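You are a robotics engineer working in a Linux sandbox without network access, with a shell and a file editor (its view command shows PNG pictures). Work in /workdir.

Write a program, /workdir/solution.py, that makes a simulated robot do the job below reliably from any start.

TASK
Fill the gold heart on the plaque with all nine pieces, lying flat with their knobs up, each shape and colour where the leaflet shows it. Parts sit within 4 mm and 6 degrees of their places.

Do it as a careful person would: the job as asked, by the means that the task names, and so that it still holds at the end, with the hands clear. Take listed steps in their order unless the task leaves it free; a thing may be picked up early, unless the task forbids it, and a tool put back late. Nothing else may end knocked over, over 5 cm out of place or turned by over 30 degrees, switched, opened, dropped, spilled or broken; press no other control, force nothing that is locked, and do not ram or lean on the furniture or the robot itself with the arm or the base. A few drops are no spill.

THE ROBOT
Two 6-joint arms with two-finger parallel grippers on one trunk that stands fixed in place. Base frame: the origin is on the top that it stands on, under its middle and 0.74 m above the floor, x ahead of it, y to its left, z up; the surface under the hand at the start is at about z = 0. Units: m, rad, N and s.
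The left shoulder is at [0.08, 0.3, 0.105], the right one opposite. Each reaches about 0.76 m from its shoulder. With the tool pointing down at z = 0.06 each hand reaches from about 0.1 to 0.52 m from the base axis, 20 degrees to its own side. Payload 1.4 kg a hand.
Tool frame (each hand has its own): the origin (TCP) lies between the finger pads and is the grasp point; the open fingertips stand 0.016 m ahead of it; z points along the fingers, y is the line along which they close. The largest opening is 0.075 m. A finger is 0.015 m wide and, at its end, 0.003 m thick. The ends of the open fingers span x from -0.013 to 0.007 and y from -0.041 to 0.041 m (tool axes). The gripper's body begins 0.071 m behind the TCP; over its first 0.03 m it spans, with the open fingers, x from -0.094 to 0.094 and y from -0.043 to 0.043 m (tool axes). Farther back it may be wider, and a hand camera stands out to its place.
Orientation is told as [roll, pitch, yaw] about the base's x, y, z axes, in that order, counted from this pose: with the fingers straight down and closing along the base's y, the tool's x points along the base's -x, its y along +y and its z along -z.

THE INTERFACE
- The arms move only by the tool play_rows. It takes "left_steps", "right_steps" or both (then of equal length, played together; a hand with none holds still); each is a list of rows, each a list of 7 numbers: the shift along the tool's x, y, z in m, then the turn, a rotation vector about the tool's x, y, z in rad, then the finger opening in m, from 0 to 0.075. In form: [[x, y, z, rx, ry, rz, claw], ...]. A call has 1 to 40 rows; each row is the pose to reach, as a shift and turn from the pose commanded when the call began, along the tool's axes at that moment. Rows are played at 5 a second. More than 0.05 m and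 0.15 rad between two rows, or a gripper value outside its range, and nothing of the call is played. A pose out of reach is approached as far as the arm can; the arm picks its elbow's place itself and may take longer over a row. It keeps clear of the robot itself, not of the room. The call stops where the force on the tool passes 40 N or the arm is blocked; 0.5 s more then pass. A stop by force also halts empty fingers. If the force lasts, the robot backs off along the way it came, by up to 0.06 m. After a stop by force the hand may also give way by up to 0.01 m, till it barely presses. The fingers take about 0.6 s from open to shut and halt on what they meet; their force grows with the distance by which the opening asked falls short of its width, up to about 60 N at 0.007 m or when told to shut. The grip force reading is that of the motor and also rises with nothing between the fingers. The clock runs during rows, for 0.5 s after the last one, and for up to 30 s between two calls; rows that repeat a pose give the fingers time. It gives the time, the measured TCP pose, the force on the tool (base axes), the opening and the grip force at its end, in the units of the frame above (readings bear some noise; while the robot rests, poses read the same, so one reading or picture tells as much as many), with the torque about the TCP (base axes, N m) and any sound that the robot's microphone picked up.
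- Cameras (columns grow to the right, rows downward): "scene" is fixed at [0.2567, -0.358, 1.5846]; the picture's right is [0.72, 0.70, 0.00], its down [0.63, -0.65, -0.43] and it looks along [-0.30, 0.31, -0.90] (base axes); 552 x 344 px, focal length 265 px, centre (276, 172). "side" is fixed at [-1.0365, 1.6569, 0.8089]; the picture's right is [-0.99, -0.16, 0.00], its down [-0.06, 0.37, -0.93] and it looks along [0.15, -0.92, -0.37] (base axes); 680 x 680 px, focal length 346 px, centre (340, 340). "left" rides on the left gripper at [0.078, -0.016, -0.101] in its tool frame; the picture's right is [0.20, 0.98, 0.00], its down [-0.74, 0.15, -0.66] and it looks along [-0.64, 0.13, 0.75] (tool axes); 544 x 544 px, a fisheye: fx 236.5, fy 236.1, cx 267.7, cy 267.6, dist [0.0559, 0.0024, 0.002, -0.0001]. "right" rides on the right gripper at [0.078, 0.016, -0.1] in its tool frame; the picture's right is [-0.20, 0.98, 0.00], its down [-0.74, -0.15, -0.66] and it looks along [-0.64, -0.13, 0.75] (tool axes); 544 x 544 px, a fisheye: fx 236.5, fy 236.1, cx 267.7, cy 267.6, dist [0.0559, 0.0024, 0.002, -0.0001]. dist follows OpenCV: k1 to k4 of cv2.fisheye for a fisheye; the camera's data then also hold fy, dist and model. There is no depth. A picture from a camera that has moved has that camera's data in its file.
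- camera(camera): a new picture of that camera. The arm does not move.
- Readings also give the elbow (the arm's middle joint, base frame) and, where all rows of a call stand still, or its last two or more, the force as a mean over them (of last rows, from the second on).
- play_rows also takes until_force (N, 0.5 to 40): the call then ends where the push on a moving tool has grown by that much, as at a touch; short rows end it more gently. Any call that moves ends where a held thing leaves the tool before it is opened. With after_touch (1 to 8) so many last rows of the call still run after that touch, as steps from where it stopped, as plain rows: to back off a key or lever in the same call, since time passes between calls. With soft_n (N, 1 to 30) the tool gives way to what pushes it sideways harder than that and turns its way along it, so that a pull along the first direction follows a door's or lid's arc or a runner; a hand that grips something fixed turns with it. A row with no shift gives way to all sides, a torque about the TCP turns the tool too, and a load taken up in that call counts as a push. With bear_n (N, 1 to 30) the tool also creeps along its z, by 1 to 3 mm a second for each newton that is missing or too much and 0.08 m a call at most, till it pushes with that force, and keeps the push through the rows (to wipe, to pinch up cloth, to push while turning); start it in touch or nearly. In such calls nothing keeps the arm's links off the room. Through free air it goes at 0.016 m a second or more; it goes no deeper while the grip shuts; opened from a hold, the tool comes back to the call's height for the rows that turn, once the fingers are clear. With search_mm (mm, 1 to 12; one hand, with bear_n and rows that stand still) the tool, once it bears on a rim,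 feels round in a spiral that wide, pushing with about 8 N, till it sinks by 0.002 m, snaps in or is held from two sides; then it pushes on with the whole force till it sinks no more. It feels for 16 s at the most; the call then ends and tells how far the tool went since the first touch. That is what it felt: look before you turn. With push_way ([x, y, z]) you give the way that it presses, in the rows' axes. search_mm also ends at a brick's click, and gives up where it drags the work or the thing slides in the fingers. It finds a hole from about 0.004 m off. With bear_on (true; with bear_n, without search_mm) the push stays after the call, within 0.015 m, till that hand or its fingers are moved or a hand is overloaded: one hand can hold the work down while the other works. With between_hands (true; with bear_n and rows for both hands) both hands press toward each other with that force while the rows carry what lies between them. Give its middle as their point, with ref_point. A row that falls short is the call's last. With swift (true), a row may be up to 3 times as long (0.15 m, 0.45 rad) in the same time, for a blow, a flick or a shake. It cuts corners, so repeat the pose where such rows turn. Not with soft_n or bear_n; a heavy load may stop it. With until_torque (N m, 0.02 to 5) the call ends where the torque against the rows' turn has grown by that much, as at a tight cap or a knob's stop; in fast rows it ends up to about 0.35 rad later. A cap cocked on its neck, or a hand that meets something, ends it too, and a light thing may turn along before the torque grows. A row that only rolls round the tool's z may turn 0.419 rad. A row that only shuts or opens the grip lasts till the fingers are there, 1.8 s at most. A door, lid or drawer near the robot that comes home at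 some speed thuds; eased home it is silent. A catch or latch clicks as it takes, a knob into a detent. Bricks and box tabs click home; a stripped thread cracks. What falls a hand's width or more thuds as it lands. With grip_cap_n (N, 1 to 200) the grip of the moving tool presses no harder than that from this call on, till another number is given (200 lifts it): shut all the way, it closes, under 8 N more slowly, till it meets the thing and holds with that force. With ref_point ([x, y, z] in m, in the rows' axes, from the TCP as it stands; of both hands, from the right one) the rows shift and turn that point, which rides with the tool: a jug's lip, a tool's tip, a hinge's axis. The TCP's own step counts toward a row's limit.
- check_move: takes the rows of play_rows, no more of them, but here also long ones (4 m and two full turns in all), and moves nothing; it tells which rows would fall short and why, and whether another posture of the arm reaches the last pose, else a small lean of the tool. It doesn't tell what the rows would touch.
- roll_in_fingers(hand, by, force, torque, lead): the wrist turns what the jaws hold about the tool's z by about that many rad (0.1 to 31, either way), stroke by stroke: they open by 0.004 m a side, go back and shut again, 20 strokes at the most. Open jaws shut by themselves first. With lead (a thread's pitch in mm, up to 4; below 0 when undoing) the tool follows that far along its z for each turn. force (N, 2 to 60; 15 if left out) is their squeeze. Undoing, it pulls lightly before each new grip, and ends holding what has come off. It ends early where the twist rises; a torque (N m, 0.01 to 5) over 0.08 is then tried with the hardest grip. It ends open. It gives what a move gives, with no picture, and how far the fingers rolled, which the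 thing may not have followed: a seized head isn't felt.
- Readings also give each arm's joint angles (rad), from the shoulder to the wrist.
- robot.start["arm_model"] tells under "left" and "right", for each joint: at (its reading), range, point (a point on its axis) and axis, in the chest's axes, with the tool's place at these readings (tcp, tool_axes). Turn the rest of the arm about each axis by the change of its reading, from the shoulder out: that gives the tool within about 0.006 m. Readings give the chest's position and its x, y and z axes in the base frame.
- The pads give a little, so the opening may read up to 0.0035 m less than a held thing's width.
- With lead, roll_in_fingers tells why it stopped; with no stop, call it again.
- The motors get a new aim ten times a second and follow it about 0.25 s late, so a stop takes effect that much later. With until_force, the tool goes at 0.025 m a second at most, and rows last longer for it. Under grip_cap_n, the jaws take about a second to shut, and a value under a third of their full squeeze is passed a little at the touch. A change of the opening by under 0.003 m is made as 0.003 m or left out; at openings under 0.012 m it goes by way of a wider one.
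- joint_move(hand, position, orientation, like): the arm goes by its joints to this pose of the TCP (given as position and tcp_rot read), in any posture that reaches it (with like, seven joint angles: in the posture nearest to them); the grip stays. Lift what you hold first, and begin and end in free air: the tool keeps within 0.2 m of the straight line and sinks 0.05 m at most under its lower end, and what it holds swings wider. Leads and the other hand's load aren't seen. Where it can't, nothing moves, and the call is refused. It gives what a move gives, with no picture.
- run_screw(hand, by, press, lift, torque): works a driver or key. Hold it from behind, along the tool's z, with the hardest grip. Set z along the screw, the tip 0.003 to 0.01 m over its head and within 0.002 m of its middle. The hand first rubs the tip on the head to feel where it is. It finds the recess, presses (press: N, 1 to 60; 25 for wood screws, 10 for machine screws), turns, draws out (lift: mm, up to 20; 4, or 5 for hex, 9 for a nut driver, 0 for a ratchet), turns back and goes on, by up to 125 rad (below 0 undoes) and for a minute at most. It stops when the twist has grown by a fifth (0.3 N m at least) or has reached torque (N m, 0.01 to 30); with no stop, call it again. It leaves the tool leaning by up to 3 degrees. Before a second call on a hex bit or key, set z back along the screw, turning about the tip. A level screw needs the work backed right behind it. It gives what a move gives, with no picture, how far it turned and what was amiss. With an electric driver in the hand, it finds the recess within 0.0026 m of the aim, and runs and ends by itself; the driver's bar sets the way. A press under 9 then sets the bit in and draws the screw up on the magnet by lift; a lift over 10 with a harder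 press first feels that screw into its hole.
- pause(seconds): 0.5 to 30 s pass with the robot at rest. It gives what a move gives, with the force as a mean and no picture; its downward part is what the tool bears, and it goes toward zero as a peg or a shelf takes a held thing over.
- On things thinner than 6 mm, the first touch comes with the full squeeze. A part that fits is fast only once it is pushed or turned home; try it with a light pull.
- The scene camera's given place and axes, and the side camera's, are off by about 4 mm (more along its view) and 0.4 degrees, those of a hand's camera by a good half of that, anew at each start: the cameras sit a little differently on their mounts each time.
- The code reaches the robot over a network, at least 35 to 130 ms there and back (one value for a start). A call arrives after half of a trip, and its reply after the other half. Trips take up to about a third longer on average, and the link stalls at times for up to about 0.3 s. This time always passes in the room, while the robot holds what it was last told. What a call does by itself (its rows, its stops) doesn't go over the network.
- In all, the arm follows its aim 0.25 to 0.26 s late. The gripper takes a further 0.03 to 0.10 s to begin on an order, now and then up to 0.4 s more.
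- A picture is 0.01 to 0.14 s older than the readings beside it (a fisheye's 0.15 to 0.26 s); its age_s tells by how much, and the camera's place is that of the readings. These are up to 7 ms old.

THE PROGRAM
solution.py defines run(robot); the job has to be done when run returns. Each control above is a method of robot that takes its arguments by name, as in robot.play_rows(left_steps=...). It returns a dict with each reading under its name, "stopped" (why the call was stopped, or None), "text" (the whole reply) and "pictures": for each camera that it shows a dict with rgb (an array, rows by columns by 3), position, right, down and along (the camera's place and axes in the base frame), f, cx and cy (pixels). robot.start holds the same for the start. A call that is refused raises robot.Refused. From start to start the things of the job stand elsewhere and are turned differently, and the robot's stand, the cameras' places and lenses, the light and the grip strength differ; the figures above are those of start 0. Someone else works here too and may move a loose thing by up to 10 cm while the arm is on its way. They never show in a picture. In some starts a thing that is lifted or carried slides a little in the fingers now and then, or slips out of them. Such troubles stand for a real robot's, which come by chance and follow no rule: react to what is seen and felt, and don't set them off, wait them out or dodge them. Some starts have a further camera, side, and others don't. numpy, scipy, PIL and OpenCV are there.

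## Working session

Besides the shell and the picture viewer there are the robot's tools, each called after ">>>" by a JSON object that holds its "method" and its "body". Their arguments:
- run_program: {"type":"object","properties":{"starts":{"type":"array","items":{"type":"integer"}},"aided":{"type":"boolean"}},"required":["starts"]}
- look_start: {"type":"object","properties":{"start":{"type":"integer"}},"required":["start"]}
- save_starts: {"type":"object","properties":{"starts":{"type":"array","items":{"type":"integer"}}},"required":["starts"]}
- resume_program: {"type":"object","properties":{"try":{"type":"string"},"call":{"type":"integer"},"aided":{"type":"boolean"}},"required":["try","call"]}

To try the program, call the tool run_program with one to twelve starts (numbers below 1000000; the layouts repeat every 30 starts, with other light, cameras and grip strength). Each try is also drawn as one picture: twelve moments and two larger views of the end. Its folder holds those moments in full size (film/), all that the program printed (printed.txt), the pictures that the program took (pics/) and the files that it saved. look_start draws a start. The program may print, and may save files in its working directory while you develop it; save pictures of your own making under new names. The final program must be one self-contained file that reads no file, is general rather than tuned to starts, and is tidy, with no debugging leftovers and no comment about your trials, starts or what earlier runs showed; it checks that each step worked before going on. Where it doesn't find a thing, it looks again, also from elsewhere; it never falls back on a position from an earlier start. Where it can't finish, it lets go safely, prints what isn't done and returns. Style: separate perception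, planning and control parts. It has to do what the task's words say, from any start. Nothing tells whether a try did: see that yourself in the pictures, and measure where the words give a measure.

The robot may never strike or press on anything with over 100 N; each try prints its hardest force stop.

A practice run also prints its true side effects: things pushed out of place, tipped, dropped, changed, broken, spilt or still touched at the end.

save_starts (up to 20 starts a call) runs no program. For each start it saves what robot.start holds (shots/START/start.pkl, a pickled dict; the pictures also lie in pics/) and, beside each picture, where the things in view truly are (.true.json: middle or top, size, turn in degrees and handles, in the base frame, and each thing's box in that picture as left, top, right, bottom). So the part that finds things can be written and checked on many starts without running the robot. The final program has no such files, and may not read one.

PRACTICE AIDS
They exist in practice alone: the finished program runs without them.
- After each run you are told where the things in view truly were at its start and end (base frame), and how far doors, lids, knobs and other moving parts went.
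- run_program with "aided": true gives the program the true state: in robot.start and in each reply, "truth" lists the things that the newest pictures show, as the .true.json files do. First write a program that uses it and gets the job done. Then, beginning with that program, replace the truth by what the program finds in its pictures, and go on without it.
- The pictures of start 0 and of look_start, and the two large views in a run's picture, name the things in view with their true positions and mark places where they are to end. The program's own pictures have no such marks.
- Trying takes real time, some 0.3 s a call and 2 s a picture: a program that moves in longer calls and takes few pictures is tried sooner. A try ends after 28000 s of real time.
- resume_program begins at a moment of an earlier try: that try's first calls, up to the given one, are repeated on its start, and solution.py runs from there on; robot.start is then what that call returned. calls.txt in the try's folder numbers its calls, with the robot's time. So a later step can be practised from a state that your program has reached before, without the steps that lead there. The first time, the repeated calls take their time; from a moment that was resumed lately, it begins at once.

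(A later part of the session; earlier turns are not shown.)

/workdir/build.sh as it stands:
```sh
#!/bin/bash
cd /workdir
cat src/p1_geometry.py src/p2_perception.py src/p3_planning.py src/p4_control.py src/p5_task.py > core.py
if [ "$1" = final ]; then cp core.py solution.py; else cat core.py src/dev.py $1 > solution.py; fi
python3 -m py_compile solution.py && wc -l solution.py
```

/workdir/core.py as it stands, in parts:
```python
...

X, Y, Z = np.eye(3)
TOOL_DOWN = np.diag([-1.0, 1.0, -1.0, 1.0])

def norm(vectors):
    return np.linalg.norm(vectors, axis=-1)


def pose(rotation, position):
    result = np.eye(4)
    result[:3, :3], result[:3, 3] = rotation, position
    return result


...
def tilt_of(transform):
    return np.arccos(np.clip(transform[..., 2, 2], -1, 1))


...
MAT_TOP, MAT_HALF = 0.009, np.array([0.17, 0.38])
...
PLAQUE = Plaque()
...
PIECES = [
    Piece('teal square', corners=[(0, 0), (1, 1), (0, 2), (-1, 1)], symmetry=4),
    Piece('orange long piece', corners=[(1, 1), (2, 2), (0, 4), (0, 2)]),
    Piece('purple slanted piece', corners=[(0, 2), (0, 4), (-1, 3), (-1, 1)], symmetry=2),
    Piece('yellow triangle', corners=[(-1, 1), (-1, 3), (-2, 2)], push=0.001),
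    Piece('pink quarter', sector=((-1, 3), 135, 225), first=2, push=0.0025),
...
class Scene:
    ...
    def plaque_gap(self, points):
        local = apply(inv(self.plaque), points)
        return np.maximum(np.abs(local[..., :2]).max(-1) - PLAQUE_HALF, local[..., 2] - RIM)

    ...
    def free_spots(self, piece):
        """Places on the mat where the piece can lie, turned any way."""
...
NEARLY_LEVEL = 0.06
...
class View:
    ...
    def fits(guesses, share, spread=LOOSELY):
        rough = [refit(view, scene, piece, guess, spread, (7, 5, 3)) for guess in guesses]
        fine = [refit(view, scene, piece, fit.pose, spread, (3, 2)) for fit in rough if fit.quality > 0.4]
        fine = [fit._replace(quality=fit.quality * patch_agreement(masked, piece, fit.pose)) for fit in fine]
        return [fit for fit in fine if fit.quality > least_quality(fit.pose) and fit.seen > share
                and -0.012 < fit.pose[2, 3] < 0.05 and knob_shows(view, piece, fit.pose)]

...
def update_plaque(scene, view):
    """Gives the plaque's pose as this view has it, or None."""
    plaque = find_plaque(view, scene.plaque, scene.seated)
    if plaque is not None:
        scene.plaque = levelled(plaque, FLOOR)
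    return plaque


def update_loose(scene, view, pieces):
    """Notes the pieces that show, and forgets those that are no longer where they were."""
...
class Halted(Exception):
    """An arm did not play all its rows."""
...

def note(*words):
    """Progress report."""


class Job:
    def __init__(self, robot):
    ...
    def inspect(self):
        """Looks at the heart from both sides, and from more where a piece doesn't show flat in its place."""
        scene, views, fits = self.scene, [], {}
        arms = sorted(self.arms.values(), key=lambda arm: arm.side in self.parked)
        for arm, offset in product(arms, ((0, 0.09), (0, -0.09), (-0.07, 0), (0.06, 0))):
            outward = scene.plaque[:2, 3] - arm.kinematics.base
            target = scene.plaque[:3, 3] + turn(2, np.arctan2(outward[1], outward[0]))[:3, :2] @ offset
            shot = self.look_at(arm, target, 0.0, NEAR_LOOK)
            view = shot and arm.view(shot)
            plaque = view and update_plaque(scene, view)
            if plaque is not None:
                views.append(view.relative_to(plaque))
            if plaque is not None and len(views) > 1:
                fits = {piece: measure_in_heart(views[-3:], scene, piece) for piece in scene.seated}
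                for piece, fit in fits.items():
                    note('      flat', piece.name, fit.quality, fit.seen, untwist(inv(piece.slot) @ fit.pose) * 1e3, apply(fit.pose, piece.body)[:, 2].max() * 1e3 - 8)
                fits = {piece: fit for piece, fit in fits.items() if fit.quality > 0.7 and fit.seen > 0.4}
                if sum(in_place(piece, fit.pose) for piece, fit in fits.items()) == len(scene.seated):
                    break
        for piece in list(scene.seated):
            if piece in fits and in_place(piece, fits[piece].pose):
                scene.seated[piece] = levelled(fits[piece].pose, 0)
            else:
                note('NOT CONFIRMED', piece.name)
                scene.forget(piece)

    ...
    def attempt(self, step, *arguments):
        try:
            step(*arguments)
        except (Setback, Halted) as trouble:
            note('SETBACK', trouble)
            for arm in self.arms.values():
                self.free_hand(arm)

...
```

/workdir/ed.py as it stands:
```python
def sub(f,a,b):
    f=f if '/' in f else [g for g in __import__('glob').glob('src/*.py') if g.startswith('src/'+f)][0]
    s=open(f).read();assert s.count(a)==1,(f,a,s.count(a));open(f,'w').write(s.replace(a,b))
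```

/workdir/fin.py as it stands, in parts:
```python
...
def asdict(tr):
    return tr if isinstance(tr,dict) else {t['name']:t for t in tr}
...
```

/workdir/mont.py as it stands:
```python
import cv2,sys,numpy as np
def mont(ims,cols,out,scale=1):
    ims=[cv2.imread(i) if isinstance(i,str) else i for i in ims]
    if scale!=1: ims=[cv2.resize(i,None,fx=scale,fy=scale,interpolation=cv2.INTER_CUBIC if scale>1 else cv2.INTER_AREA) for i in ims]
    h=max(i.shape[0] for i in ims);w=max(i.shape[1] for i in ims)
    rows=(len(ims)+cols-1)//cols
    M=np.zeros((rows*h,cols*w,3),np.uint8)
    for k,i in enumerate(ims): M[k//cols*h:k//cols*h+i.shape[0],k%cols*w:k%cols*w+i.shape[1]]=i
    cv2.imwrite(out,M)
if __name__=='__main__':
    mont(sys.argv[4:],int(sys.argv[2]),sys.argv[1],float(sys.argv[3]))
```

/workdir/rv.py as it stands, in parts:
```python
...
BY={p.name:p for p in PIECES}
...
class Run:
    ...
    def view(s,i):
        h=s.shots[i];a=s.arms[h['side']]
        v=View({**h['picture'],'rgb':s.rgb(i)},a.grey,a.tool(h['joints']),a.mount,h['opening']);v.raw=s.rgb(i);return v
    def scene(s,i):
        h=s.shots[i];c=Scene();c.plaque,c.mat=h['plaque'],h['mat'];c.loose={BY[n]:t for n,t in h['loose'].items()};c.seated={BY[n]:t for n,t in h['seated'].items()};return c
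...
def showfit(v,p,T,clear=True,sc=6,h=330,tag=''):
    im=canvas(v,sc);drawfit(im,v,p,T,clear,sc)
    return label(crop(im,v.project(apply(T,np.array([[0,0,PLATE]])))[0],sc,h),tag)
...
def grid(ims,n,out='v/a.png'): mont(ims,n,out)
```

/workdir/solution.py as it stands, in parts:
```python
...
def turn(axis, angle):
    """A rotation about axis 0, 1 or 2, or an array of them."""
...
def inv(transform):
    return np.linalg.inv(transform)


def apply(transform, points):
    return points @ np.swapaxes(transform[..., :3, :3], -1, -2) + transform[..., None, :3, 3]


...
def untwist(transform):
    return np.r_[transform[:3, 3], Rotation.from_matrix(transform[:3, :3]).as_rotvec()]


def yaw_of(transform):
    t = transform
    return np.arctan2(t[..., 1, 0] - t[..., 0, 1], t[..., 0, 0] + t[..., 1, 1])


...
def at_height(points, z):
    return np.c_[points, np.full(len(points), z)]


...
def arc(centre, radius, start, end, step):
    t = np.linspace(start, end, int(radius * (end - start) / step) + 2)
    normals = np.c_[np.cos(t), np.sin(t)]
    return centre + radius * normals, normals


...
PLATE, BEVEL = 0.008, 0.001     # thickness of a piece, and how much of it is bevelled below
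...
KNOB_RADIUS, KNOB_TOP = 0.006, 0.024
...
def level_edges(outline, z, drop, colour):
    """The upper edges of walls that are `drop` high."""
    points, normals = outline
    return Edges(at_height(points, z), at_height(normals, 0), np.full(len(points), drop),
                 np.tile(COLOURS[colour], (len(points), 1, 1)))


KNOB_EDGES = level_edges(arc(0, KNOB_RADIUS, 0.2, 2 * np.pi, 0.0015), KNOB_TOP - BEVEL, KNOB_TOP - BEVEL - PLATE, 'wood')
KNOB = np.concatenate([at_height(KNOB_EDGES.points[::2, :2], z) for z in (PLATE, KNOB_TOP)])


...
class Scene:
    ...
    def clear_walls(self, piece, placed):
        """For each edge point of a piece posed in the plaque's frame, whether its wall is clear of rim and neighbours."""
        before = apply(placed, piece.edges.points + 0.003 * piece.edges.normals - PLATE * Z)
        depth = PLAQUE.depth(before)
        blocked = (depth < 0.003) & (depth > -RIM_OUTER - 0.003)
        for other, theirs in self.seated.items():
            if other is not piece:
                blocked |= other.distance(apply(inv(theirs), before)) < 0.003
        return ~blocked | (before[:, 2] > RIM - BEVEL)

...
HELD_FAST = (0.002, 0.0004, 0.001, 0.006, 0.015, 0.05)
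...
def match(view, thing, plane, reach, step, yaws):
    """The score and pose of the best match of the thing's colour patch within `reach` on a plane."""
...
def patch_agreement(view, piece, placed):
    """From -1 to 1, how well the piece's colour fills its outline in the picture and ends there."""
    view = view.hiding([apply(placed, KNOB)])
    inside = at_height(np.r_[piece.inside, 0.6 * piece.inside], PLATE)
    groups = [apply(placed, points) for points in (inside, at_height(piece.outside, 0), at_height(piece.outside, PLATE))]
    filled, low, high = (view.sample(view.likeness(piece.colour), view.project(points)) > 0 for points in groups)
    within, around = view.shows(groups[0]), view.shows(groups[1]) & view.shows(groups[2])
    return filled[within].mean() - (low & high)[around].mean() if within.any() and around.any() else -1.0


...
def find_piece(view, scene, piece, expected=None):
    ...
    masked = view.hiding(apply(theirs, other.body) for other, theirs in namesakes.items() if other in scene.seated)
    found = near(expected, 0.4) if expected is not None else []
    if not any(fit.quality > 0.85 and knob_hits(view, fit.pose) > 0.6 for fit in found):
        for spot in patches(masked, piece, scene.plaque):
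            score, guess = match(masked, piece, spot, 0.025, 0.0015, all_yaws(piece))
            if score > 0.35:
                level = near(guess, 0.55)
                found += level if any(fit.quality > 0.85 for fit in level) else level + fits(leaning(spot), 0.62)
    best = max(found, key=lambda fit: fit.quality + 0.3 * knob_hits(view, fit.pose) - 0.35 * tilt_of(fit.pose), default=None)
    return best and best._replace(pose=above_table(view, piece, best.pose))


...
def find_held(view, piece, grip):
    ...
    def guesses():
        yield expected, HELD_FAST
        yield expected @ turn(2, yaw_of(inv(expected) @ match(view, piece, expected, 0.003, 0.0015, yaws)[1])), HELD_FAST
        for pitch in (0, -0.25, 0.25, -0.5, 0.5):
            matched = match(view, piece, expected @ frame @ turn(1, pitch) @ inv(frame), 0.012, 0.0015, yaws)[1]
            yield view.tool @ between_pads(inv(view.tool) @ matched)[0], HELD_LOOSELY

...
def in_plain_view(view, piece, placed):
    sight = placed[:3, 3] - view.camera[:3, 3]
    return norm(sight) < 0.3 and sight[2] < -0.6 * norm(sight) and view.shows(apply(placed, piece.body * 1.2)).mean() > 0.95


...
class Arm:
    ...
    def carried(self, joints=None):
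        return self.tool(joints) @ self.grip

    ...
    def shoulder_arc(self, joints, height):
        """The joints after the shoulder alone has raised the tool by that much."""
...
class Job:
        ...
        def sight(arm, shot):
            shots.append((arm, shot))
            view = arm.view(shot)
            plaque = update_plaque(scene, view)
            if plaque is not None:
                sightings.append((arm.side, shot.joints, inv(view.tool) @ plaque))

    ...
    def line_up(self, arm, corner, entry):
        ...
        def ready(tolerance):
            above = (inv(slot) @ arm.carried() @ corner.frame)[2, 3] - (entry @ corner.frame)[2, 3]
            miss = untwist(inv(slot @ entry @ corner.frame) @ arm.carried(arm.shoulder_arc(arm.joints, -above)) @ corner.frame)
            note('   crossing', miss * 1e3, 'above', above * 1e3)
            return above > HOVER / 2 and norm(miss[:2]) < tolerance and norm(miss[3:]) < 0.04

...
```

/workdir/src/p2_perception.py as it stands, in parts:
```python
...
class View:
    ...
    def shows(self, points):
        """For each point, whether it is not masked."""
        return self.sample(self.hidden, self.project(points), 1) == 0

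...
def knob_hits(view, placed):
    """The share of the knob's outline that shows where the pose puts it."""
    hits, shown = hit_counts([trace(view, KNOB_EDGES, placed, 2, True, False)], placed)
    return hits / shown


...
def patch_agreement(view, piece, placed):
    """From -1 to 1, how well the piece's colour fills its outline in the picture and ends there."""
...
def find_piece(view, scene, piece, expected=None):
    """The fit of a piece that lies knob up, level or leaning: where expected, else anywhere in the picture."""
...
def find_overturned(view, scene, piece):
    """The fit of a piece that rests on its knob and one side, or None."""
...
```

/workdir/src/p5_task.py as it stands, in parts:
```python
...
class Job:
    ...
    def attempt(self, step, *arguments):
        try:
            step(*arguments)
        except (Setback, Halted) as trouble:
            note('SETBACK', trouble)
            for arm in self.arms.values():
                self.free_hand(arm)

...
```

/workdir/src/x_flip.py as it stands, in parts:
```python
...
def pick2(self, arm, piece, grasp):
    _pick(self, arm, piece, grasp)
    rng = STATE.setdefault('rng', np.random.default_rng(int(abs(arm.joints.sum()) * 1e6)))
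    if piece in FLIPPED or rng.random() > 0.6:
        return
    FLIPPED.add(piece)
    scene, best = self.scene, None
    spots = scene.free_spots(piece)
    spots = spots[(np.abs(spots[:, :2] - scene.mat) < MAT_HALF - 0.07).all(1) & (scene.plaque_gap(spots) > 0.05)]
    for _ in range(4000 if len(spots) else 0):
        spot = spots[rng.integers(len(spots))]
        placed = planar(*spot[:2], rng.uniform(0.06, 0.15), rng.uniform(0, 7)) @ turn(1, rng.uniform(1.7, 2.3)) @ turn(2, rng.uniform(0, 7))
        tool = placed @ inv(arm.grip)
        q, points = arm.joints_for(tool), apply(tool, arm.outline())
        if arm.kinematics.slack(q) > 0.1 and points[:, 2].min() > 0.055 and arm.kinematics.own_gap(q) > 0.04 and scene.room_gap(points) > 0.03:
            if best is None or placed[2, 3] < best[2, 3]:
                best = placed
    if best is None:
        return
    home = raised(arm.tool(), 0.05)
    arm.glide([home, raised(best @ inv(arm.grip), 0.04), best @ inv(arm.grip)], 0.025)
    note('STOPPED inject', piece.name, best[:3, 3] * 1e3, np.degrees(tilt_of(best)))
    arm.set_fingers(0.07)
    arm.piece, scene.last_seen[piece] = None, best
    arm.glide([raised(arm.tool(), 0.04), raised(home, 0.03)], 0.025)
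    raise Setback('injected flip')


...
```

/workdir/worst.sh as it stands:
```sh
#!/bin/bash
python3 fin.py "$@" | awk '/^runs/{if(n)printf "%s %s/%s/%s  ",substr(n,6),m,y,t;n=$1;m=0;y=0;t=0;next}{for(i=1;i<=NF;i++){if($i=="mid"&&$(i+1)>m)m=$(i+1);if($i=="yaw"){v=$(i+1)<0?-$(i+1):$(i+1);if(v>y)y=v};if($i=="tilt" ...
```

```bash
cd /workdir && ./worst.sh 025; cp -r src src_v11; sed -n '/inject green/,/TURN green/p' runs/025_start156/notes.txt | cut -c1-150; sed -n '/inject red/,/TURN red/p' runs/025_start158/notes.txt | cut -c1-150; cat rv.py; cat t_over.py
```

```text
025_start153 2.8/2/0  025_start154 2.4/1/0  025_start155 2.9/2/0  025_start156 2.3/2.0/0  025_start157 2.3/1/0  025_start158 2.3/1.0/0  025_start159 2.3/1.0/0  025_start160 2.3/1.0/0
[309 p107 680s] STOPPED inject green wedge [ 387.7 -301.9  139. ] 99.87
[311 p107 688s] SETBACK injected flip
[315 p108 698s] ===== green wedge right spot [ 363.2 -169.2] cost 8.26
[317 p109 705s] SETBACK the green wedge is not where it was
[319 p110 708s] ===== green wedge right spot [ 363.2 -169.2] cost 10.11
[321 p111 713s] SETBACK the green wedge is not where it was
[323 p112 716s] ===== green wedge right spot [ 363.2 -169.2] cost 9.02
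[325 p113 721s] pick change [   2.1   -1.3   -0.4 -100.4 -153.5  -87.3] 0.95 0.82
[327 p114 727s] grasp miss [-8.1 -2.8 -5.5] 0.68 0.59
[329 p115 730s] grasp miss [ 0.1  1.2 -0.9] 0.65 0.47
[330 p115 732s] SETBACK the fingers did not shut on the knob of the green wedge
[335 p116 739s] ===== green wedge right spot [ 363.2 -169.2] cost 9.36
[337 p117 744s] SETBACK the green wedge is not where it was
[339 p118 749s] ===== green wedge right spot [ 363.2 -169.2] cost 12.89
[341 p119 755s] SETBACK the green wedge is not where it was
[343 p120 763s] ===== green wedge right spot [ 338.6 -169.2] cost 10.77
[345 p121 770s] SETBACK the green wedge is not where it was
[347 p122 774s] ===== green wedge right spot [ 363.2 -169.2] cost 10.59
[349 p123 781s] SETBACK the green wedge is not where it was
[353 p125 790s] TURN green wedge right 0.93 [ 939.6   -9.7 -342.2  410.5 -295.4   23.8] 0.3
[182 p68 396s] STOPPED inject red quarter [473.9 393.9 147.3] 98.07
[184 p68 407s] SETBACK injected flip
[187 p69 413s] SETBACK no hand can take the red quarter
[189 p70 422s] SETBACK no hand can take the red quarter
[191 p71 431s] SETBACK no hand can take the red quarter
[193 p72 437s] SETBACK no hand can take the red quarter
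[197 p74 451s] TURN red quarter left 1.0 [-582.6 -431.4 -688.8  527.8  331.6   30.9] 0.0
import pickle,glob,sys,importlib
from core import *
import core
from mont import mont
np.set_printoptions(precision=1,suppress=True,linewidth=220)
BY={p.name:p for p in PIECES}
for p in PIECES: BY[''.join(w[0] for w in p.name.split()[:2])]=p
class A:
    def joints_for(s,T): return s.kinematics.joints(T)-s.zeros
    def tool(s,q): return s.kinematics.tool(q+s.zeros)
class Run:
    def __init__(s,name):
        s.dir=glob.glob(f'/workdir/runs/{name}')[0];s.log=pickle.load(open(s.dir+'/log.pkl','rb'));s.shots=s.log['shots']
        fs=sorted(glob.glob(s.dir+'/pics/*.png'),key=lambda f:int(f.split('/')[-1].split('_')[0]));s.files=[f for f in fs if not f.split('/')[-1].startswith('000')][-len(s.shots):]
        s.kin={};s.arms={}
        for d in('left','right'):
            s.kin[d]=Kinematics.__new__(Kinematics);vars(s.kin[d]).update(s.log['kin'][d])
            a=s.arms[d]=A();a.kinematics=s.kin[d];a.side=d;c=[x for x in s.shots if x['side']==d]
            if c: a.zeros,a.mount,a.grey=c[-1]['zeros'],c[-1]['mount'],c[-1]['grey']
    def rgb(s,i): return cv2.imread(s.files[i])[...,::-1]
    def view(s,i):
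        h=s.shots[i];a=s.arms[h['side']]
        v=View({**h['picture'],'rgb':s.rgb(i)},a.grey,a.tool(h['joints']),a.mount,h['opening']);v.raw=s.rgb(i);return v
    def scene(s,i):
        h=s.shots[i];c=Scene();c.plaque,c.mat=h['plaque'],h['mat'];c.loose={BY[n]:t for n,t in h['loose'].items()};c.seated={BY[n]:t for n,t in h['seated'].items()};return c
def canvas(v,sc): return cv2.resize(np.ascontiguousarray(v.raw[...,::-1]),None,fx=sc,fy=sc,interpolation=cv2.INTER_CUBIC)
def dots(im,px,sc,col,r=14):
    for p in px: cv2.circle(im,tuple(np.round(((p+0.5)*sc-0.5)*16).astype(int).tolist()),r,col,-1,cv2.LINE_AA,4)
def crop(im,c,sc,h):
    c=np.clip((np.array(c)*sc).astype(int),h,544*sc-h);return im[c[1]-h:c[1]+h,c[0]-h:c[0]+h].copy()
def label(im,t): cv2.putText(im,str(t),(4,18),0,0.6,(0,0,0),4);cv2.putText(im,str(t),(4,18),0,0.6,(255,255,255),1);return im
def drawfit(im,v,p,T,clear,sc):
    for m in (trace(v.hiding([apply(T,KNOB)]),p.edges,T,2,clear),trace(v,KNOB_EDGES,T,2,True,False)):
        ms=misses_of([m],T);w=m.weights>0
        dots(im,v.project(apply(T,m.points))[m.counted|w],sc,(255,255,255),14)
        dots(im,m.pixels[w&(np.abs(ms)<0.8)],sc,(0,255,0),20);dots(im,m.pixels[w&(np.abs(ms)>=0.8)],sc,(0,0,255),28)
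def showfit(v,p,T,clear=True,sc=6,h=330,tag=''):
    im=canvas(v,sc);drawfit(im,v,p,T,clear,sc)
    return label(crop(im,v.project(apply(T,np.array([[0,0,PLATE]])))[0],sc,h),tag)
def heart(r,i,sc=3,h=330,tag=''):
    v=r.view(i);return label(crop(canvas(v,sc),v.project(r.shots[i]['plaque'][None,:3,3])[0],sc,h),f'{i} {tag}')
def grid(ims,n,out='v/a.png'): mont(ims,n,out)
from rv import *
import fin,time
for name,p in (('018_start10',BY['pq']),('018_start25',BY['bq'])):
    r=Run(name);out=[];t0=time.time();n=0
    for i,h in enumerate(r.shots[:100]):
        t=fin.asdict(h['truth']).get(p.name+' piece')
        if t and t.get('tilt',0)>100:
            v=r.view(i);P=np.array([t['centre']]);d=norm(P[0]-v.camera[:3,3])
            if not v.shows(P)[0] or d>0.33: continue
            sc=r.scene(i);f=find_overturned(v,sc,p);n+=1
            if f:
                pl=[plan_turning(a,sc,p,f.pose) for a in r.arms.values()]
                print(i,h['side'][0],round(d,2),round(f.quality,2),f.pose[:3,3]*1e3,'tilt',np.degrees(tilt_of(f.pose)).round(),'way',np.degrees(np.arctan2(f.pose[1,2],f.pose[0,2])).round(),[x and round(float(x.cost),1) for x in pl])
            else: print(i,round(d,2),None)
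    print(name,t,(time.time()-t0)/n)
```

```bash
cd /workdir && cat > q.py <<'E'
from rv import *
import fin,time
ims=[]
for name,p,rng in (('025_start156',BY['gw'],range(107,125)),('025_start158',BY['rq'],range(68,74)),('025_start159',BY['gw'],range(108,113))):
    r=Run(name)
    for i in rng:
        v=r.view(i);sc=r.scene(i);sc.loose.pop(p,None)
        t=fin.asdict(r.shots[i]['truth']).get(p.name+' piece')
        f=find_piece(v,sc,p);g=find_overturned(v,sc,p)
        print(name,i,t and (t['centre'],t.get('tilt')),'up',f and (round(f.quality,2),round(f.seen,2),round(knob_hits(v,f.pose),2),np.degrees(tilt_of(f.pose)).round(),(f.pose[:3,3]*1e3).round()),'down',g and (round(g.quality,2),round(g.seen,2),round(patch_agreement(v,p,g.pose),2)))
        if f and len(ims)<8 and i in (107,109,112,113,68,69,108,110): ims.append(showfit(v,p,f.pose,h=220,tag=f'{name} {i}'))
grid(ims,4)
E
python3 q.py
```

```text
025_start156 107 ([0.403, -0.287, 0.012], 109) up (np.float64(0.74), np.float64(0.67), np.float64(0.5), np.float64(27.0), array([ 415., -289.,   13.])) down (np.float64(1.0), np.float64(0.86), np.float64(0.98))
025_start156 108 ([0.403, -0.287, 0.012], 109) up None down (np.float64(0.98), np.float64(0.79), np.float64(0.97))
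025_start156 109 ([0.403, -0.287, 0.012], 109) up (np.float64(0.84), np.float64(0.7), np.float64(0.38), np.float64(39.0), array([ 412., -294.,   14.])) down (np.float64(0.98), np.float64(0.77), np.float64(0.95))
025_start156 110 ([0.403, -0.287, 0.012], 109) up None down (np.float64(0.98), np.float64(0.85), np.float64(0.98))
025_start156 111 ([0.403, -0.287, 0.012], 109) up (np.float64(0.95), np.float64(0.82), np.float64(0.19), np.float64(32.0), array([ 414., -289.,   14.])) down (np.float64(0.98), np.float64(0.83), np.float64(0.96))
025_start156 112 ([0.403, -0.287, 0.012], 109) up None down (np.float64(1.0), np.float64(0.86), np.float64(0.98))
025_start156 113 ([0.403, -0.287, 0.012], 109) up None down (np.float64(0.9), np.float64(0.8), np.float64(0.98))
025_start156 114 ([0.403, -0.288, 0.012], 109) up None down None
025_start156 115 ([0.405, -0.291, 0.012], 109) up (np.float64(0.71), np.float64(0.7), np.float64(0.15), np.float64(21.0), array([ 417., -294.,   12.])) down (np.float64(0.98), np.float64(0.79), np.float64(0.96))
025_start156 116 ([0.405, -0.291, 0.012], 109) up None down (np.float64(0.88), np.float64(0.77), np.float64(0.98))
025_start156 117 ([0.405, -0.291, 0.012], 109) up (np.float64(0.69), np.float64(0.62), np.float64(0.54), np.float64(27.0), array([ 417., -294.,   13.])) down (np.float64(1.0), np.float64(0.85), np.float64(0.98))
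025_start156 118 ([0.405, -0.291, 0.012], 109) up None down None
025_start156 119 ([0.405, -0.291, 0.012], 109) up (np.float64(0.87), np.float64(0.7), np.float64(0.5), np.float64(38.0), array([ 415., -297.,   13.])) down (np.float64(0.98), np.float64(0.77), np.float64(0.94))
025_start156 120 ([0.405, -0.291, 0.012], 109) up None down (np.float64(0.93), np.float64(0.76), np.float64(0.96))
025_start156 121 ([0.405, -0.291, 0.012], 109) up (np.float64(0.9), np.float64(0.77), np.float64(0.46), np.float64(24.0), array([ 417., -294.,   10.])) down (np.float64(0.98), np.float64(0.82), np.float64(0.96))
025_start156 122 ([0.405, -0.291, 0.012], 109) up None down (np.float64(0.88), np.float64(0.79), np.float64(0.96))
025_start156 123 ([0.405, -0.291, 0.012], 109) up None down (np.float64(0.98), np.float64(0.8), np.float64(0.97))
025_start156 124 ([0.405, -0.291, 0.012], 109) up (np.float64(0.75), np.float64(0.7), np.float64(0.12), np.float64(44.0), array([ 415., -293.,   13.])) down (np.float64(0.93), np.float64(0.8), np.float64(0.97))
025_start158 68 ([0.523, 0.316, 0.019], 133) up (np.float64(0.84), np.float64(0.87), np.float64(0.0), np.float64(45.0), array([524., 331.,  23.])) down (np.float64(0.99), np.float64(0.89), np.float64(0.99))
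025_start158 69 ([0.523, 0.316, 0.019], 133) up (np.float64(0.97), np.float64(0.86), np.float64(0.0), np.float64(45.0), array([523., 328.,  23.])) down (np.float64(1.0), np.float64(0.91), np.float64(0.99))
025_start158 70 ([0.523, 0.316, 0.019], 133) up (np.float64(0.83), np.float64(0.87), np.float64(0.0), np.float64(45.0), array([524., 330.,  24.])) down (np.float64(0.99), np.float64(0.89), np.float64(0.99))
025_start158 71 ([0.523, 0.316, 0.019], 133) up (np.float64(0.82), np.float64(0.85), np.float64(0.04), np.float64(45.0), array([525., 328.,  23.])) down (np.float64(0.97), np.float64(0.88), np.float64(0.99))
025_start158 72 ([0.523, 0.316, 0.019], 133) up None down (np.float64(0.99), np.float64(0.88), np.float64(0.99))
025_start158 73 ([0.523, 0.316, 0.019], 133) up (np.float64(0.99), np.float64(0.86), np.float64(0.0), np.float64(45.0), array([523., 327.,  24.])) down (np.float64(1.0), np.float64(0.92), np.float64(1.0))
025_start159 108 ([0.28, -0.308, 0.023], 109) up (np.float64(0.92), np.float64(0.77), np.float64(0.19), np.float64(54.0), array([ 278., -308.,   17.])) down (np.float64(0.89), np.float64(0.74), np.float64(0.97))
025_start159 109 ([0.28, -0.308, 0.023], 109) up (np.float64(0.8), np.float64(0.67), np.float64(0.54), np.float64(33.0), array([ 281., -310.,    9.])) down (np.float64(1.0), np.float64(0.86), np.float64(0.98))
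025_start159 110 ([0.28, -0.308, 0.023], 109) up None down (np.float64(0.91), np.float64(0.8), np.float64(0.98))
025_start159 111 ([0.28, -0.308, 0.023], 109) up None down (np.float64(0.86), np.float64(0.73), np.float64(0.88))
025_start159 112 ([0.28, -0.308, 0.023], 109) up (np.float64(0.96), np.float64(0.8), np.float64(0.54), np.float64(34.0), array([ 282., -307.,   11.])) down (np.float64(0.98), np.float64(0.82), np.float64(0.98))
```

```bash
cd /workdir && cat > q.py <<'E'
from rv import *
import fin,time,os
n=fp=0
for d in sorted(glob.glob('runs/0[12]*_start*')):
    name=d.split('/')[1]
    if int(name[:3])<14 or not os.path.exists(d+'/log.pkl'): continue
    try: r=Run(name)
    except Exception as e: continue
    cnt={}
    for i,h in enumerate(r.shots):
        if not h.get('truth') or i<12: continue
        for k,t in fin.asdict(h['truth']).items():
            p=BY.get(k) or BY.get(k[:-6])
            if p and 9<t.get('tilt',0)<80 and t['centre'][2]<0.045 and cnt.get(p,0)<4 and h['opening']>0.02:
                v=r.view(i);P=np.array([t['centre']])
                if not v.shows(P)[0] or norm(P[0]-v.camera[:3,3])>0.28: continue
                cnt[p]=cnt.get(p,0)+1;n+=1
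                g=find_overturned(v,r.scene(i),p)
                if g: fp+=1;print(name,i,k,t['tilt'],g.quality,g.seen)
print(n,fp)
E
time timeout 550 python3 q.py
```

```text
186 0
real	3m9.226s
user	2m50.135s
sys	0m2.712s
```

```bash
cd /workdir && cat > q.py <<'E'
from ed import sub
sub('p5', '''            if view:
                plaque = update_plaque(scene, view)
                update_loose(scene, view, PIECES)
                if thing in scene.loose or thing is PLAQUE and plaque is not None:
                    return
                if thing is not PLAQUE and (fit := find_overturned(view, scene, thing)):
                    scene.loose[thing] = fit.pose
                    return
''', '''            if view is None:
                continue
            plaque = update_plaque(scene, view)
            update_loose(scene, view, PIECES)
            if thing is not PLAQUE:
                update_overturned(scene, view, thing)
            if thing in scene.loose or thing is PLAQUE and plaque is not None:
                return
''')
sub('p2', '''def measure_in_heart(''', '''def update_overturned(scene, view, piece):
    """Notes it if a piece that was not found, or that seems to lean, lies knob down."""
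    if piece not in scene.loose or tilt_of(scene.loose[piece]) > NEARLY_LEVEL:
        fit = find_overturned(view, scene, piece)
        if fit:
            scene.loose[piece] = fit.pose


def measure_in_heart(''')
sub('p4', '''            reply = self.robot.play_rows(**{self.side + '_steps': rows})
''', '''            try:
                reply = self.robot.play_rows(**{self.side + '_steps': rows})
            except self.robot.Refused as refusal:
                raise Halted(f'{self.side} arm: {refusal}') from refusal
''')
sub('p1', '''an arm and a grasp on the knob, with a stop on the mat where one hand can't do the whole move. Each
piece is lined up over its place by sight, lowered, nudged into its corner and checked.
''', '''an arm and a grasp on the knob, with a stop on the mat where one hand can't do the whole move. Each
piece is lined up over its place by sight, lowered, nudged into its corner and checked. A piece that
was moved or has fallen is searched for, and turned over if it lies knob down.
''')
E
python3 q.py; cat > strip.py <<'E'
import re,sys
s=open('/workdir/core.py').read()
s=s.replace('''def note(*words):
    """Progress report."""


''','')
s=s.replace('''                for piece, fit in fits.items():
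                    note(''','''                    note(''')
s=re.sub(r"\n +def tell\(what\):","",s)
s=re.sub(r"\n +(note|tell)\(.*","",s)
s=s.replace("except (Setback, Halted) as trouble:","except (Setback, Halted):") if 'trouble' not in s.split('as trouble:')[1] else s
open('/workdir/solution.py','w').write(s)
E
sed -i 's/then cp core.py solution.py;/then python3 strip.py;/' build.sh; ./build.sh final; awk 'length>120{print FILENAME":"FNR": "length}' solution.py; grep -n "note\|tell" solution.py; python3 -m pyflakes solution.py 2>&1 | head; cat src/dev.py
```

```text
1730 solution.py
solution.py:158: 121
solution.py:323: 122
solution.py:665: 121
solution.py:730: 125
solution.py:768: 121
solution.py:794: 124
solution.py:1599: 127
python3.13: No module named pyflakes


# ---------------------------------------------------------------- development hooks
import pickle, time, traceback, base64, zlib
np.set_printoptions(precision=1, suppress=True, linewidth=220)
LOG = dict(shots=[], moves=[], events=[], marks={})
STATE = dict(calls=0, truth=None, time=0, job=None)
BY = {p.name: p for p in PIECES}
RESUME = None
EXPERIMENT = None


class Spy:
    def __init__(self, robot):
        self._robot, self.start, self.Refused = robot, robot.start, robot.Refused

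    def __getattr__(self, name):
        def call(**kw):
            reply = getattr(self._robot, name)(**kw)
            STATE['calls'] += 1
            STATE['time'] = reply.get('time_s', STATE['time'])
            if reply.get('truth'):
                STATE['truth'] = reply['truth']
            if reply.get('stopped'):
                note('STOPPED', reply['text'][:300].replace('\n', ' | '))
            return reply
        return call


def note(*words):
    text = [f"[{STATE['calls']} p{len(LOG['shots'])} {STATE['time']:.0f}s]", *[round(float(w), 2) if isinstance(w, float) else w for w in words]]
    with open('notes.txt', 'a') as out:
        print(*text, file=out)
    if str(words[0]).split()[:1] in (['SETBACK'], ['TURN'], ['NOT'], ['STOPPED']):
        print(*[str(w)[:90] for w in text])


def named(d):
    return {p.name: t for p, t in d.items()}


def snapshot(job):
    s = job.scene
    arms = {}
    for side, arm in job.arms.items():
        arms[side] = {k: v for k, v in vars(arm).items() if k not in ('robot', 'scene', 'kinematics', 'piece')}
        arms[side].update(kinematics=vars(arm.kinematics), piece=arm.piece and arm.piece.name)
    return pickle.dumps(dict(arms=arms, parked=job.parked, shunned=named(job.tried), mat=s.mat, plaque=s.plaque,
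                             loose=named(s.loose), seated=named(s.seated), last_seen=named(s.last_seen)))


def restore(robot, data):
    d = pickle.loads(data)
    job = Job.__new__(Job)
    s = job.scene = Scene()
    s.mat, s.plaque = d['mat'], d['plaque']
    s.loose, s.seated, s.last_seen, job.tried = ({BY[n]: t for n, t in d[k].items()} for k in ('loose', 'seated', 'last_seen', 'shunned'))
    job.parked, job.arms, job.headings = d['parked'], {}, cycle((0.0, 0.9, -0.9, 0.45))
    for side, a in d['arms'].items():
        arm = job.arms[side] = Arm.__new__(Arm)
        vars(arm).update(a)
        arm.kinematics = Kinematics.__new__(Kinematics)
        vars(arm.kinematics).update(a['kinematics'])
        arm.robot, arm.scene, arm.piece = robot, s, a['piece'] and BY[a['piece']]
    return job


def marked(name):
    inner = getattr(Job, name)

    def method(self, *a, **k):
        LOG['marks'][STATE['calls']] = snapshot(self)
        return inner(self, *a, **k)
    setattr(Job, name, method)


for _name in ('advance', 'insert', 'inspect', 'seat'):
    marked(_name)
_shoot, _follow = Arm.shoot, Arm.follow


def shoot(self):
    shot = _shoot(self)
    picture = dict(shot.picture)
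    del picture['rgb']
    scene = self.scene
    LOG['shots'].append(dict(side=self.side, picture=picture, joints=shot.joints, opening=shot.opening, zeros=self.zeros, mount=self.mount,
                             grey=self.grey, truth=STATE['truth'], call=STATE['calls'], plaque=scene.plaque, mat=scene.mat,
                             loose=named(scene.loose), seated=named(scene.seated), piece=self.piece and self.piece.name, grip=self.grip))
    return shot


def follow(self, path, free=True):
    start, lag = self.joints, self.lag.copy()
    try:
        _follow(self, path, free)
    finally:
        LOG['moves'].append(dict(side=self.side, start=start, path=np.array(path), command=self.command, end=self.joints, lag=lag, free=free,
                                 call=STATE['calls'], width=self.width, opening=self.opening))


Arm.shoot, Arm.follow = shoot, follow


def run(robot):
    began = time.time()
    if RESUME:
        STATE['calls'] = RESUME[0]
        job = restore(Spy(robot), zlib.decompress(base64.b64decode(RESUME[1])))
    else:
        job = Job(Spy(robot))
    try:
        EXPERIMENT(job) if EXPERIMENT else job.run()
    except Exception:
        print(traceback.format_exc())
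    note('zeros', [arm.zeros * 1e3 for arm in job.arms.values()], 'real', time.time() - began, 'cpu', time.process_time())
    LOG['kin'] = {side: vars(arm.kinematics) for side, arm in job.arms.items()}
    pickle.dump(LOG, open('log.pkl', 'wb'))
```

```bash
cd /workdir && cat > q.py <<'E'
from ed import sub
sub('p1', '''KNOB_EDGES = level_edges(arc(0, KNOB_RADIUS, 0.2, 2 * np.pi, 0.0015), KNOB_TOP - BEVEL, KNOB_TOP - BEVEL - PLATE, 'wood')
''','''KNOB_EDGES = level_edges(arc(0, KNOB_RADIUS, 0.2, 2 * np.pi, 0.0015),
                         KNOB_TOP - BEVEL, KNOB_TOP - BEVEL - PLATE, 'wood')
''')
sub('p1', '''"""For each edge point of a piece posed in the plaque's frame, whether its wall is clear of rim and neighbours."""''',
 '''"""For each edge point of a piece posed in the plaque's frame, whether no rim or neighbour hides its wall."""''')
sub('p2', '''    groups = [apply(placed, points) for points in (inside, at_height(piece.outside, 0), at_height(piece.outside, PLATE))]
''','''    groups = [apply(placed, points) for points in (inside, *(at_height(piece.outside, z) for z in (0, PLATE)))]
''')
sub('p2', '''    best = max(found, key=lambda fit: fit.quality + 0.3 * knob_hits(view, fit.pose) - 0.35 * tilt_of(fit.pose), default=None)
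''','''    best = max(found, key=lambda fit: fit.quality + 0.3 * knob_hits(view, fit.pose) - 0.35 * tilt_of(fit.pose),
               default=None)
''')
sub('p2', '''        yield expected @ turn(2, yaw_of(inv(expected) @ match(view, piece, expected, 0.003, 0.0015, yaws)[1])), HELD_FAST
''','''        matched = match(view, piece, expected, 0.003, 0.0015, yaws)[1]
        yield expected @ turn(2, yaw_of(inv(expected) @ matched)), HELD_FAST
''')
sub('p2', '''    return norm(sight) < 0.3 and sight[2] < -0.6 * norm(sight) and view.shows(apply(placed, piece.body * 1.2)).mean() > 0.95
''','''    near_and_steep = norm(sight) < 0.3 and sight[2] < -0.6 * norm(sight)
    return near_and_steep and view.shows(apply(placed, piece.body * 1.2)).mean() > 0.95
''')
sub('p5', '''            miss = untwist(inv(slot @ entry @ corner.frame) @ arm.carried(arm.shoulder_arc(arm.joints, -above)) @ corner.frame)
''','''            dipped = arm.carried(arm.shoulder_arc(arm.joints, -above))
            miss = untwist(inv(slot @ entry @ corner.frame) @ dipped @ corner.frame)
''')
E
python3 q.py; ./build.sh final; awk 'length>120{print FILENAME":"FNR": "length}' solution.py
cat > unused.py <<'E'
import ast,collections,re
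s=open('solution.py').read();t=ast.parse(s)
names=collections.Counter(re.findall(r'[A-Za-z_]\w*',re.sub(r'""".*?"""|#.*','',s,flags=0)))
print([n for n,c in names.items() if c==1 and any(isinstance(x,(ast.FunctionDef,ast.ClassDef)) and x.name==n or isinstance(x,ast.Name) and isinstance(x.ctx,ast.Store) and x.id==n or isinstance(x,ast.Attribute) and isinstance(x.ctx,ast.Store) and x.attr==n or isinstance(x,ast.alias) and (x.asname or x.name)==n for x in ast.walk(t))])
for f in ast.walk(t):
    if isinstance(f,ast.FunctionDef):
        st={x.id for x in ast.walk(f) if isinstance(x,ast.Name) and isinstance(x.ctx,ast.Store)}|{a.arg for a in f.args.args}
        ld={x.id for x in ast.walk(f) if isinstance(x,ast.Name) and isinstance(x.ctx,ast.Load)}
        if st-ld-{'_'}: print(f.name,st-ld-{'_'})
E
python3 unused.py; sed -n '/^# The job/,$p' solution.py | sed -n '95,125p;255,300p;375,420p'
```

```text
1735 solution.py
['X']
see_held {'self'}
let_go {'self'}
        scene = self.scene
        last = scene.plaque if thing is PLAQUE else scene.last_seen.get(thing)
        middle = np.r_[AHEAD if scene.mat is None else scene.mat, MAT_TOP]
        last = middle if last is None else np.r_[last[:2, 3], MAT_TOP]
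        targets = [middle + (x, y, 0) for x in (-0.15, -0.02, 0.11) for y in np.linspace(-0.3, 0.3, 4)]
        for target in [last] * 3 + sorted(targets, key=lambda target: norm(target - last)):
            heading = next(self.headings)
            shots = ((arm, self.look_at(arm, target, heading, FAR_LOOK)) for arm in self.nearest_arms(target))
            view = next((arm.view(shot) for arm, shot in shots if shot), None)
            if view is None:
                continue
            plaque = update_plaque(scene, view)
            update_loose(scene, view, PIECES)
            if thing is not PLAQUE:
                update_overturned(scene, view, thing)
            if thing in scene.loose or thing is PLAQUE and plaque is not None:
                return
        raise Setback(f'the {thing.name} was not found')

    def inspect(self):
        """Looks at the heart from both sides, and from more where a piece doesn't show flat in its place."""
        scene, views, fits = self.scene, [], {}
        arms = sorted(self.arms.values(), key=lambda arm: arm.side in self.parked)
        for arm, offset in product(arms, ((0, 0.09), (0, -0.09), (-0.07, 0), (0.06, 0))):
            outward = scene.plaque[:2, 3] - arm.kinematics.base
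            target = scene.plaque[:3, 3] + turn(2, np.arctan2(outward[1], outward[0]))[:3, :2] @ offset
            shot = self.look_at(arm, target, 0.0, NEAR_LOOK)
            view = shot and arm.view(shot)
            plaque = view and update_plaque(scene, view)
            if plaque is not None:
                views.append(view.relative_to(plaque))
    def bring_over_heart(self, arm, corner):
        """Carries the piece to above its place, following the plaque if that has moved."""
        scene, piece, height = self.scene, arm.piece, CARRY_HEIGHT
        for _ in range(5):
            grips = arm.grip @ same_looks(piece)
            costs = seating_costs(arm, scene, piece, inv(grips), corner)
            if np.isinf(costs.min()):
                break
            arm.grip = grips[costs.argmin()]
            over = scene.plaque @ piece.slot @ tipped(corner, 0, height - FLOOR, ENTRY_TILT)
            arm.travel(over @ inv(arm.grip))
            view = arm.view()
            self.see_held(arm, view)
            before, plaque = scene.plaque, self.plaque_below(arm, view)
            if plaque is not None and np.abs(plaque - before)[:2, 3].max() < 0.015:
                return plaque @ piece.slot
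            height = CARRY_HEIGHT + (0.05 if plaque is None else 0)
        raise Setback(f'the {piece.name} could not be brought over its place')

    def line_up(self, arm, corner, entry):
        """Brings the piece to where a dip of the shoulder takes it to the entry pose; gives its place as seen."""
        def ready(tolerance):
            above = (inv(slot) @ arm.carried() @ corner.frame)[2, 3] - (entry @ corner.frame)[2, 3]
            dipped = arm.carried(arm.shoulder_arc(arm.joints, -above))
            miss = untwist(inv(slot @ entry @ corner.frame) @ dipped @ corner.frame)
            return above > HOVER / 2 and norm(miss[:2]) < tolerance and norm(miss[3:]) < 0.04

        for _ in range(5):
            view = arm.view()
            slid = self.see_held(arm, view)
            before, plaque = self.scene.plaque, self.plaque_below(arm, view)
            if slid or plaque is None or np.abs(plaque - before)[:2, 3].max() > 0.015:
                return None
            slot = plaque @ arm.piece.slot
            if ready(0.0016):
                break
            for _ in range(4):
                goal = arm.shoulder_arc(arm.joints_for(slot @ entry @ inv(arm.grip)), HOVER)
                if arm.kinematics.slack(goal) < 0 or np.abs(goal - arm.joints).max() > 0.3:
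                    return None
                arm.settle(goal)
                if ready(0.0012):
                    break
        return slot

    def seat(self, arm, corner, play, push):
            self.scene.last_seen[arm.piece] = arm.carried()
            spot = nearest_rest(arm, self.scene, arm.piece, arm.carried(), inv(arm.grip)) if arm.holds_knob() else None
            with suppress(Setback, Halted):
                if spot is not None:
                    self.put_down(arm, spot)
        with suppress(Halted):
            if arm.piece and arm.holds_knob():
                arm.dip(MAT_TOP - arm.carried()[2, 3], 12)
        with suppress(Halted):
            if arm.piece:
                self.let_go(arm)

    def attempt(self, step, *arguments):
        try:
            step(*arguments)
        except (Setback, Halted):
            for arm in self.arms.values():
                self.free_hand(arm)

    def run(self):
        scene = self.scene
        for _ in range(3):
            if scene.mat is None or scene.plaque is None:
                self.attempt(self.survey)
        moves_left = dict.fromkeys(PIECES, MOVES_PER_PIECE if scene.mat is not None and scene.plaque is not None else 0)
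        while piece := next((piece for piece in PIECES if piece not in scene.seated and moves_left[piece]), None):
            moves_left[piece] -= 1
            self.attempt(self.advance, piece)
        for arm in self.arms.values():
            self.attempt(self.park, arm)
        missing = [piece.name for piece in PIECES if piece not in scene.seated]
        print('Not in place: ' + ', '.join(missing) if missing else 'All nine pieces lie in the heart.')


def run(robot):
    Job(robot).run()
```

```bash
cd /workdir && cat > q.py <<'E'
from ed import sub
sub('p1', "X, Y, Z = np.eye(3)\n", "Y, Z = np.eye(3)[1:]\n")
sub('p5', "            note('SETBACK', trouble)\n", "            note('SETBACK', trouble)\n            print(f'Setback: {trouble}.')\n")
s=open('src/x_flip.py').read()
s=s.replace("""    spots = scene.free_spots(piece)
    spots = spots[(np.abs(spots[:, :2] - scene.mat) < MAT_HALF - 0.07).all(1) & (scene.plaque_gap(spots) > 0.05)]
""","""    spots = apply(scene.plaque, np.c_[rng.uniform(-0.09, 0.09, (1, 2)), 0])
    spots = spots + np.c_[rng.uniform(-0.02, 0.02, (50, 2)), np.zeros(50)]
""").replace("> 0.055","> 0.06").replace("rng.random() > 0.6","rng.random() > 0.45")
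open('src/x_flip2.py','w').write(s)
d=open('src/dev.py').read()
d=d.replace("in (['SETBACK'], ['TURN'],","in (['TURN'],")
open('src/dev.py','w').write(d)
E
python3 q.py; ./build.sh src/x_flip2.py
```

```text
1912 solution.py
```

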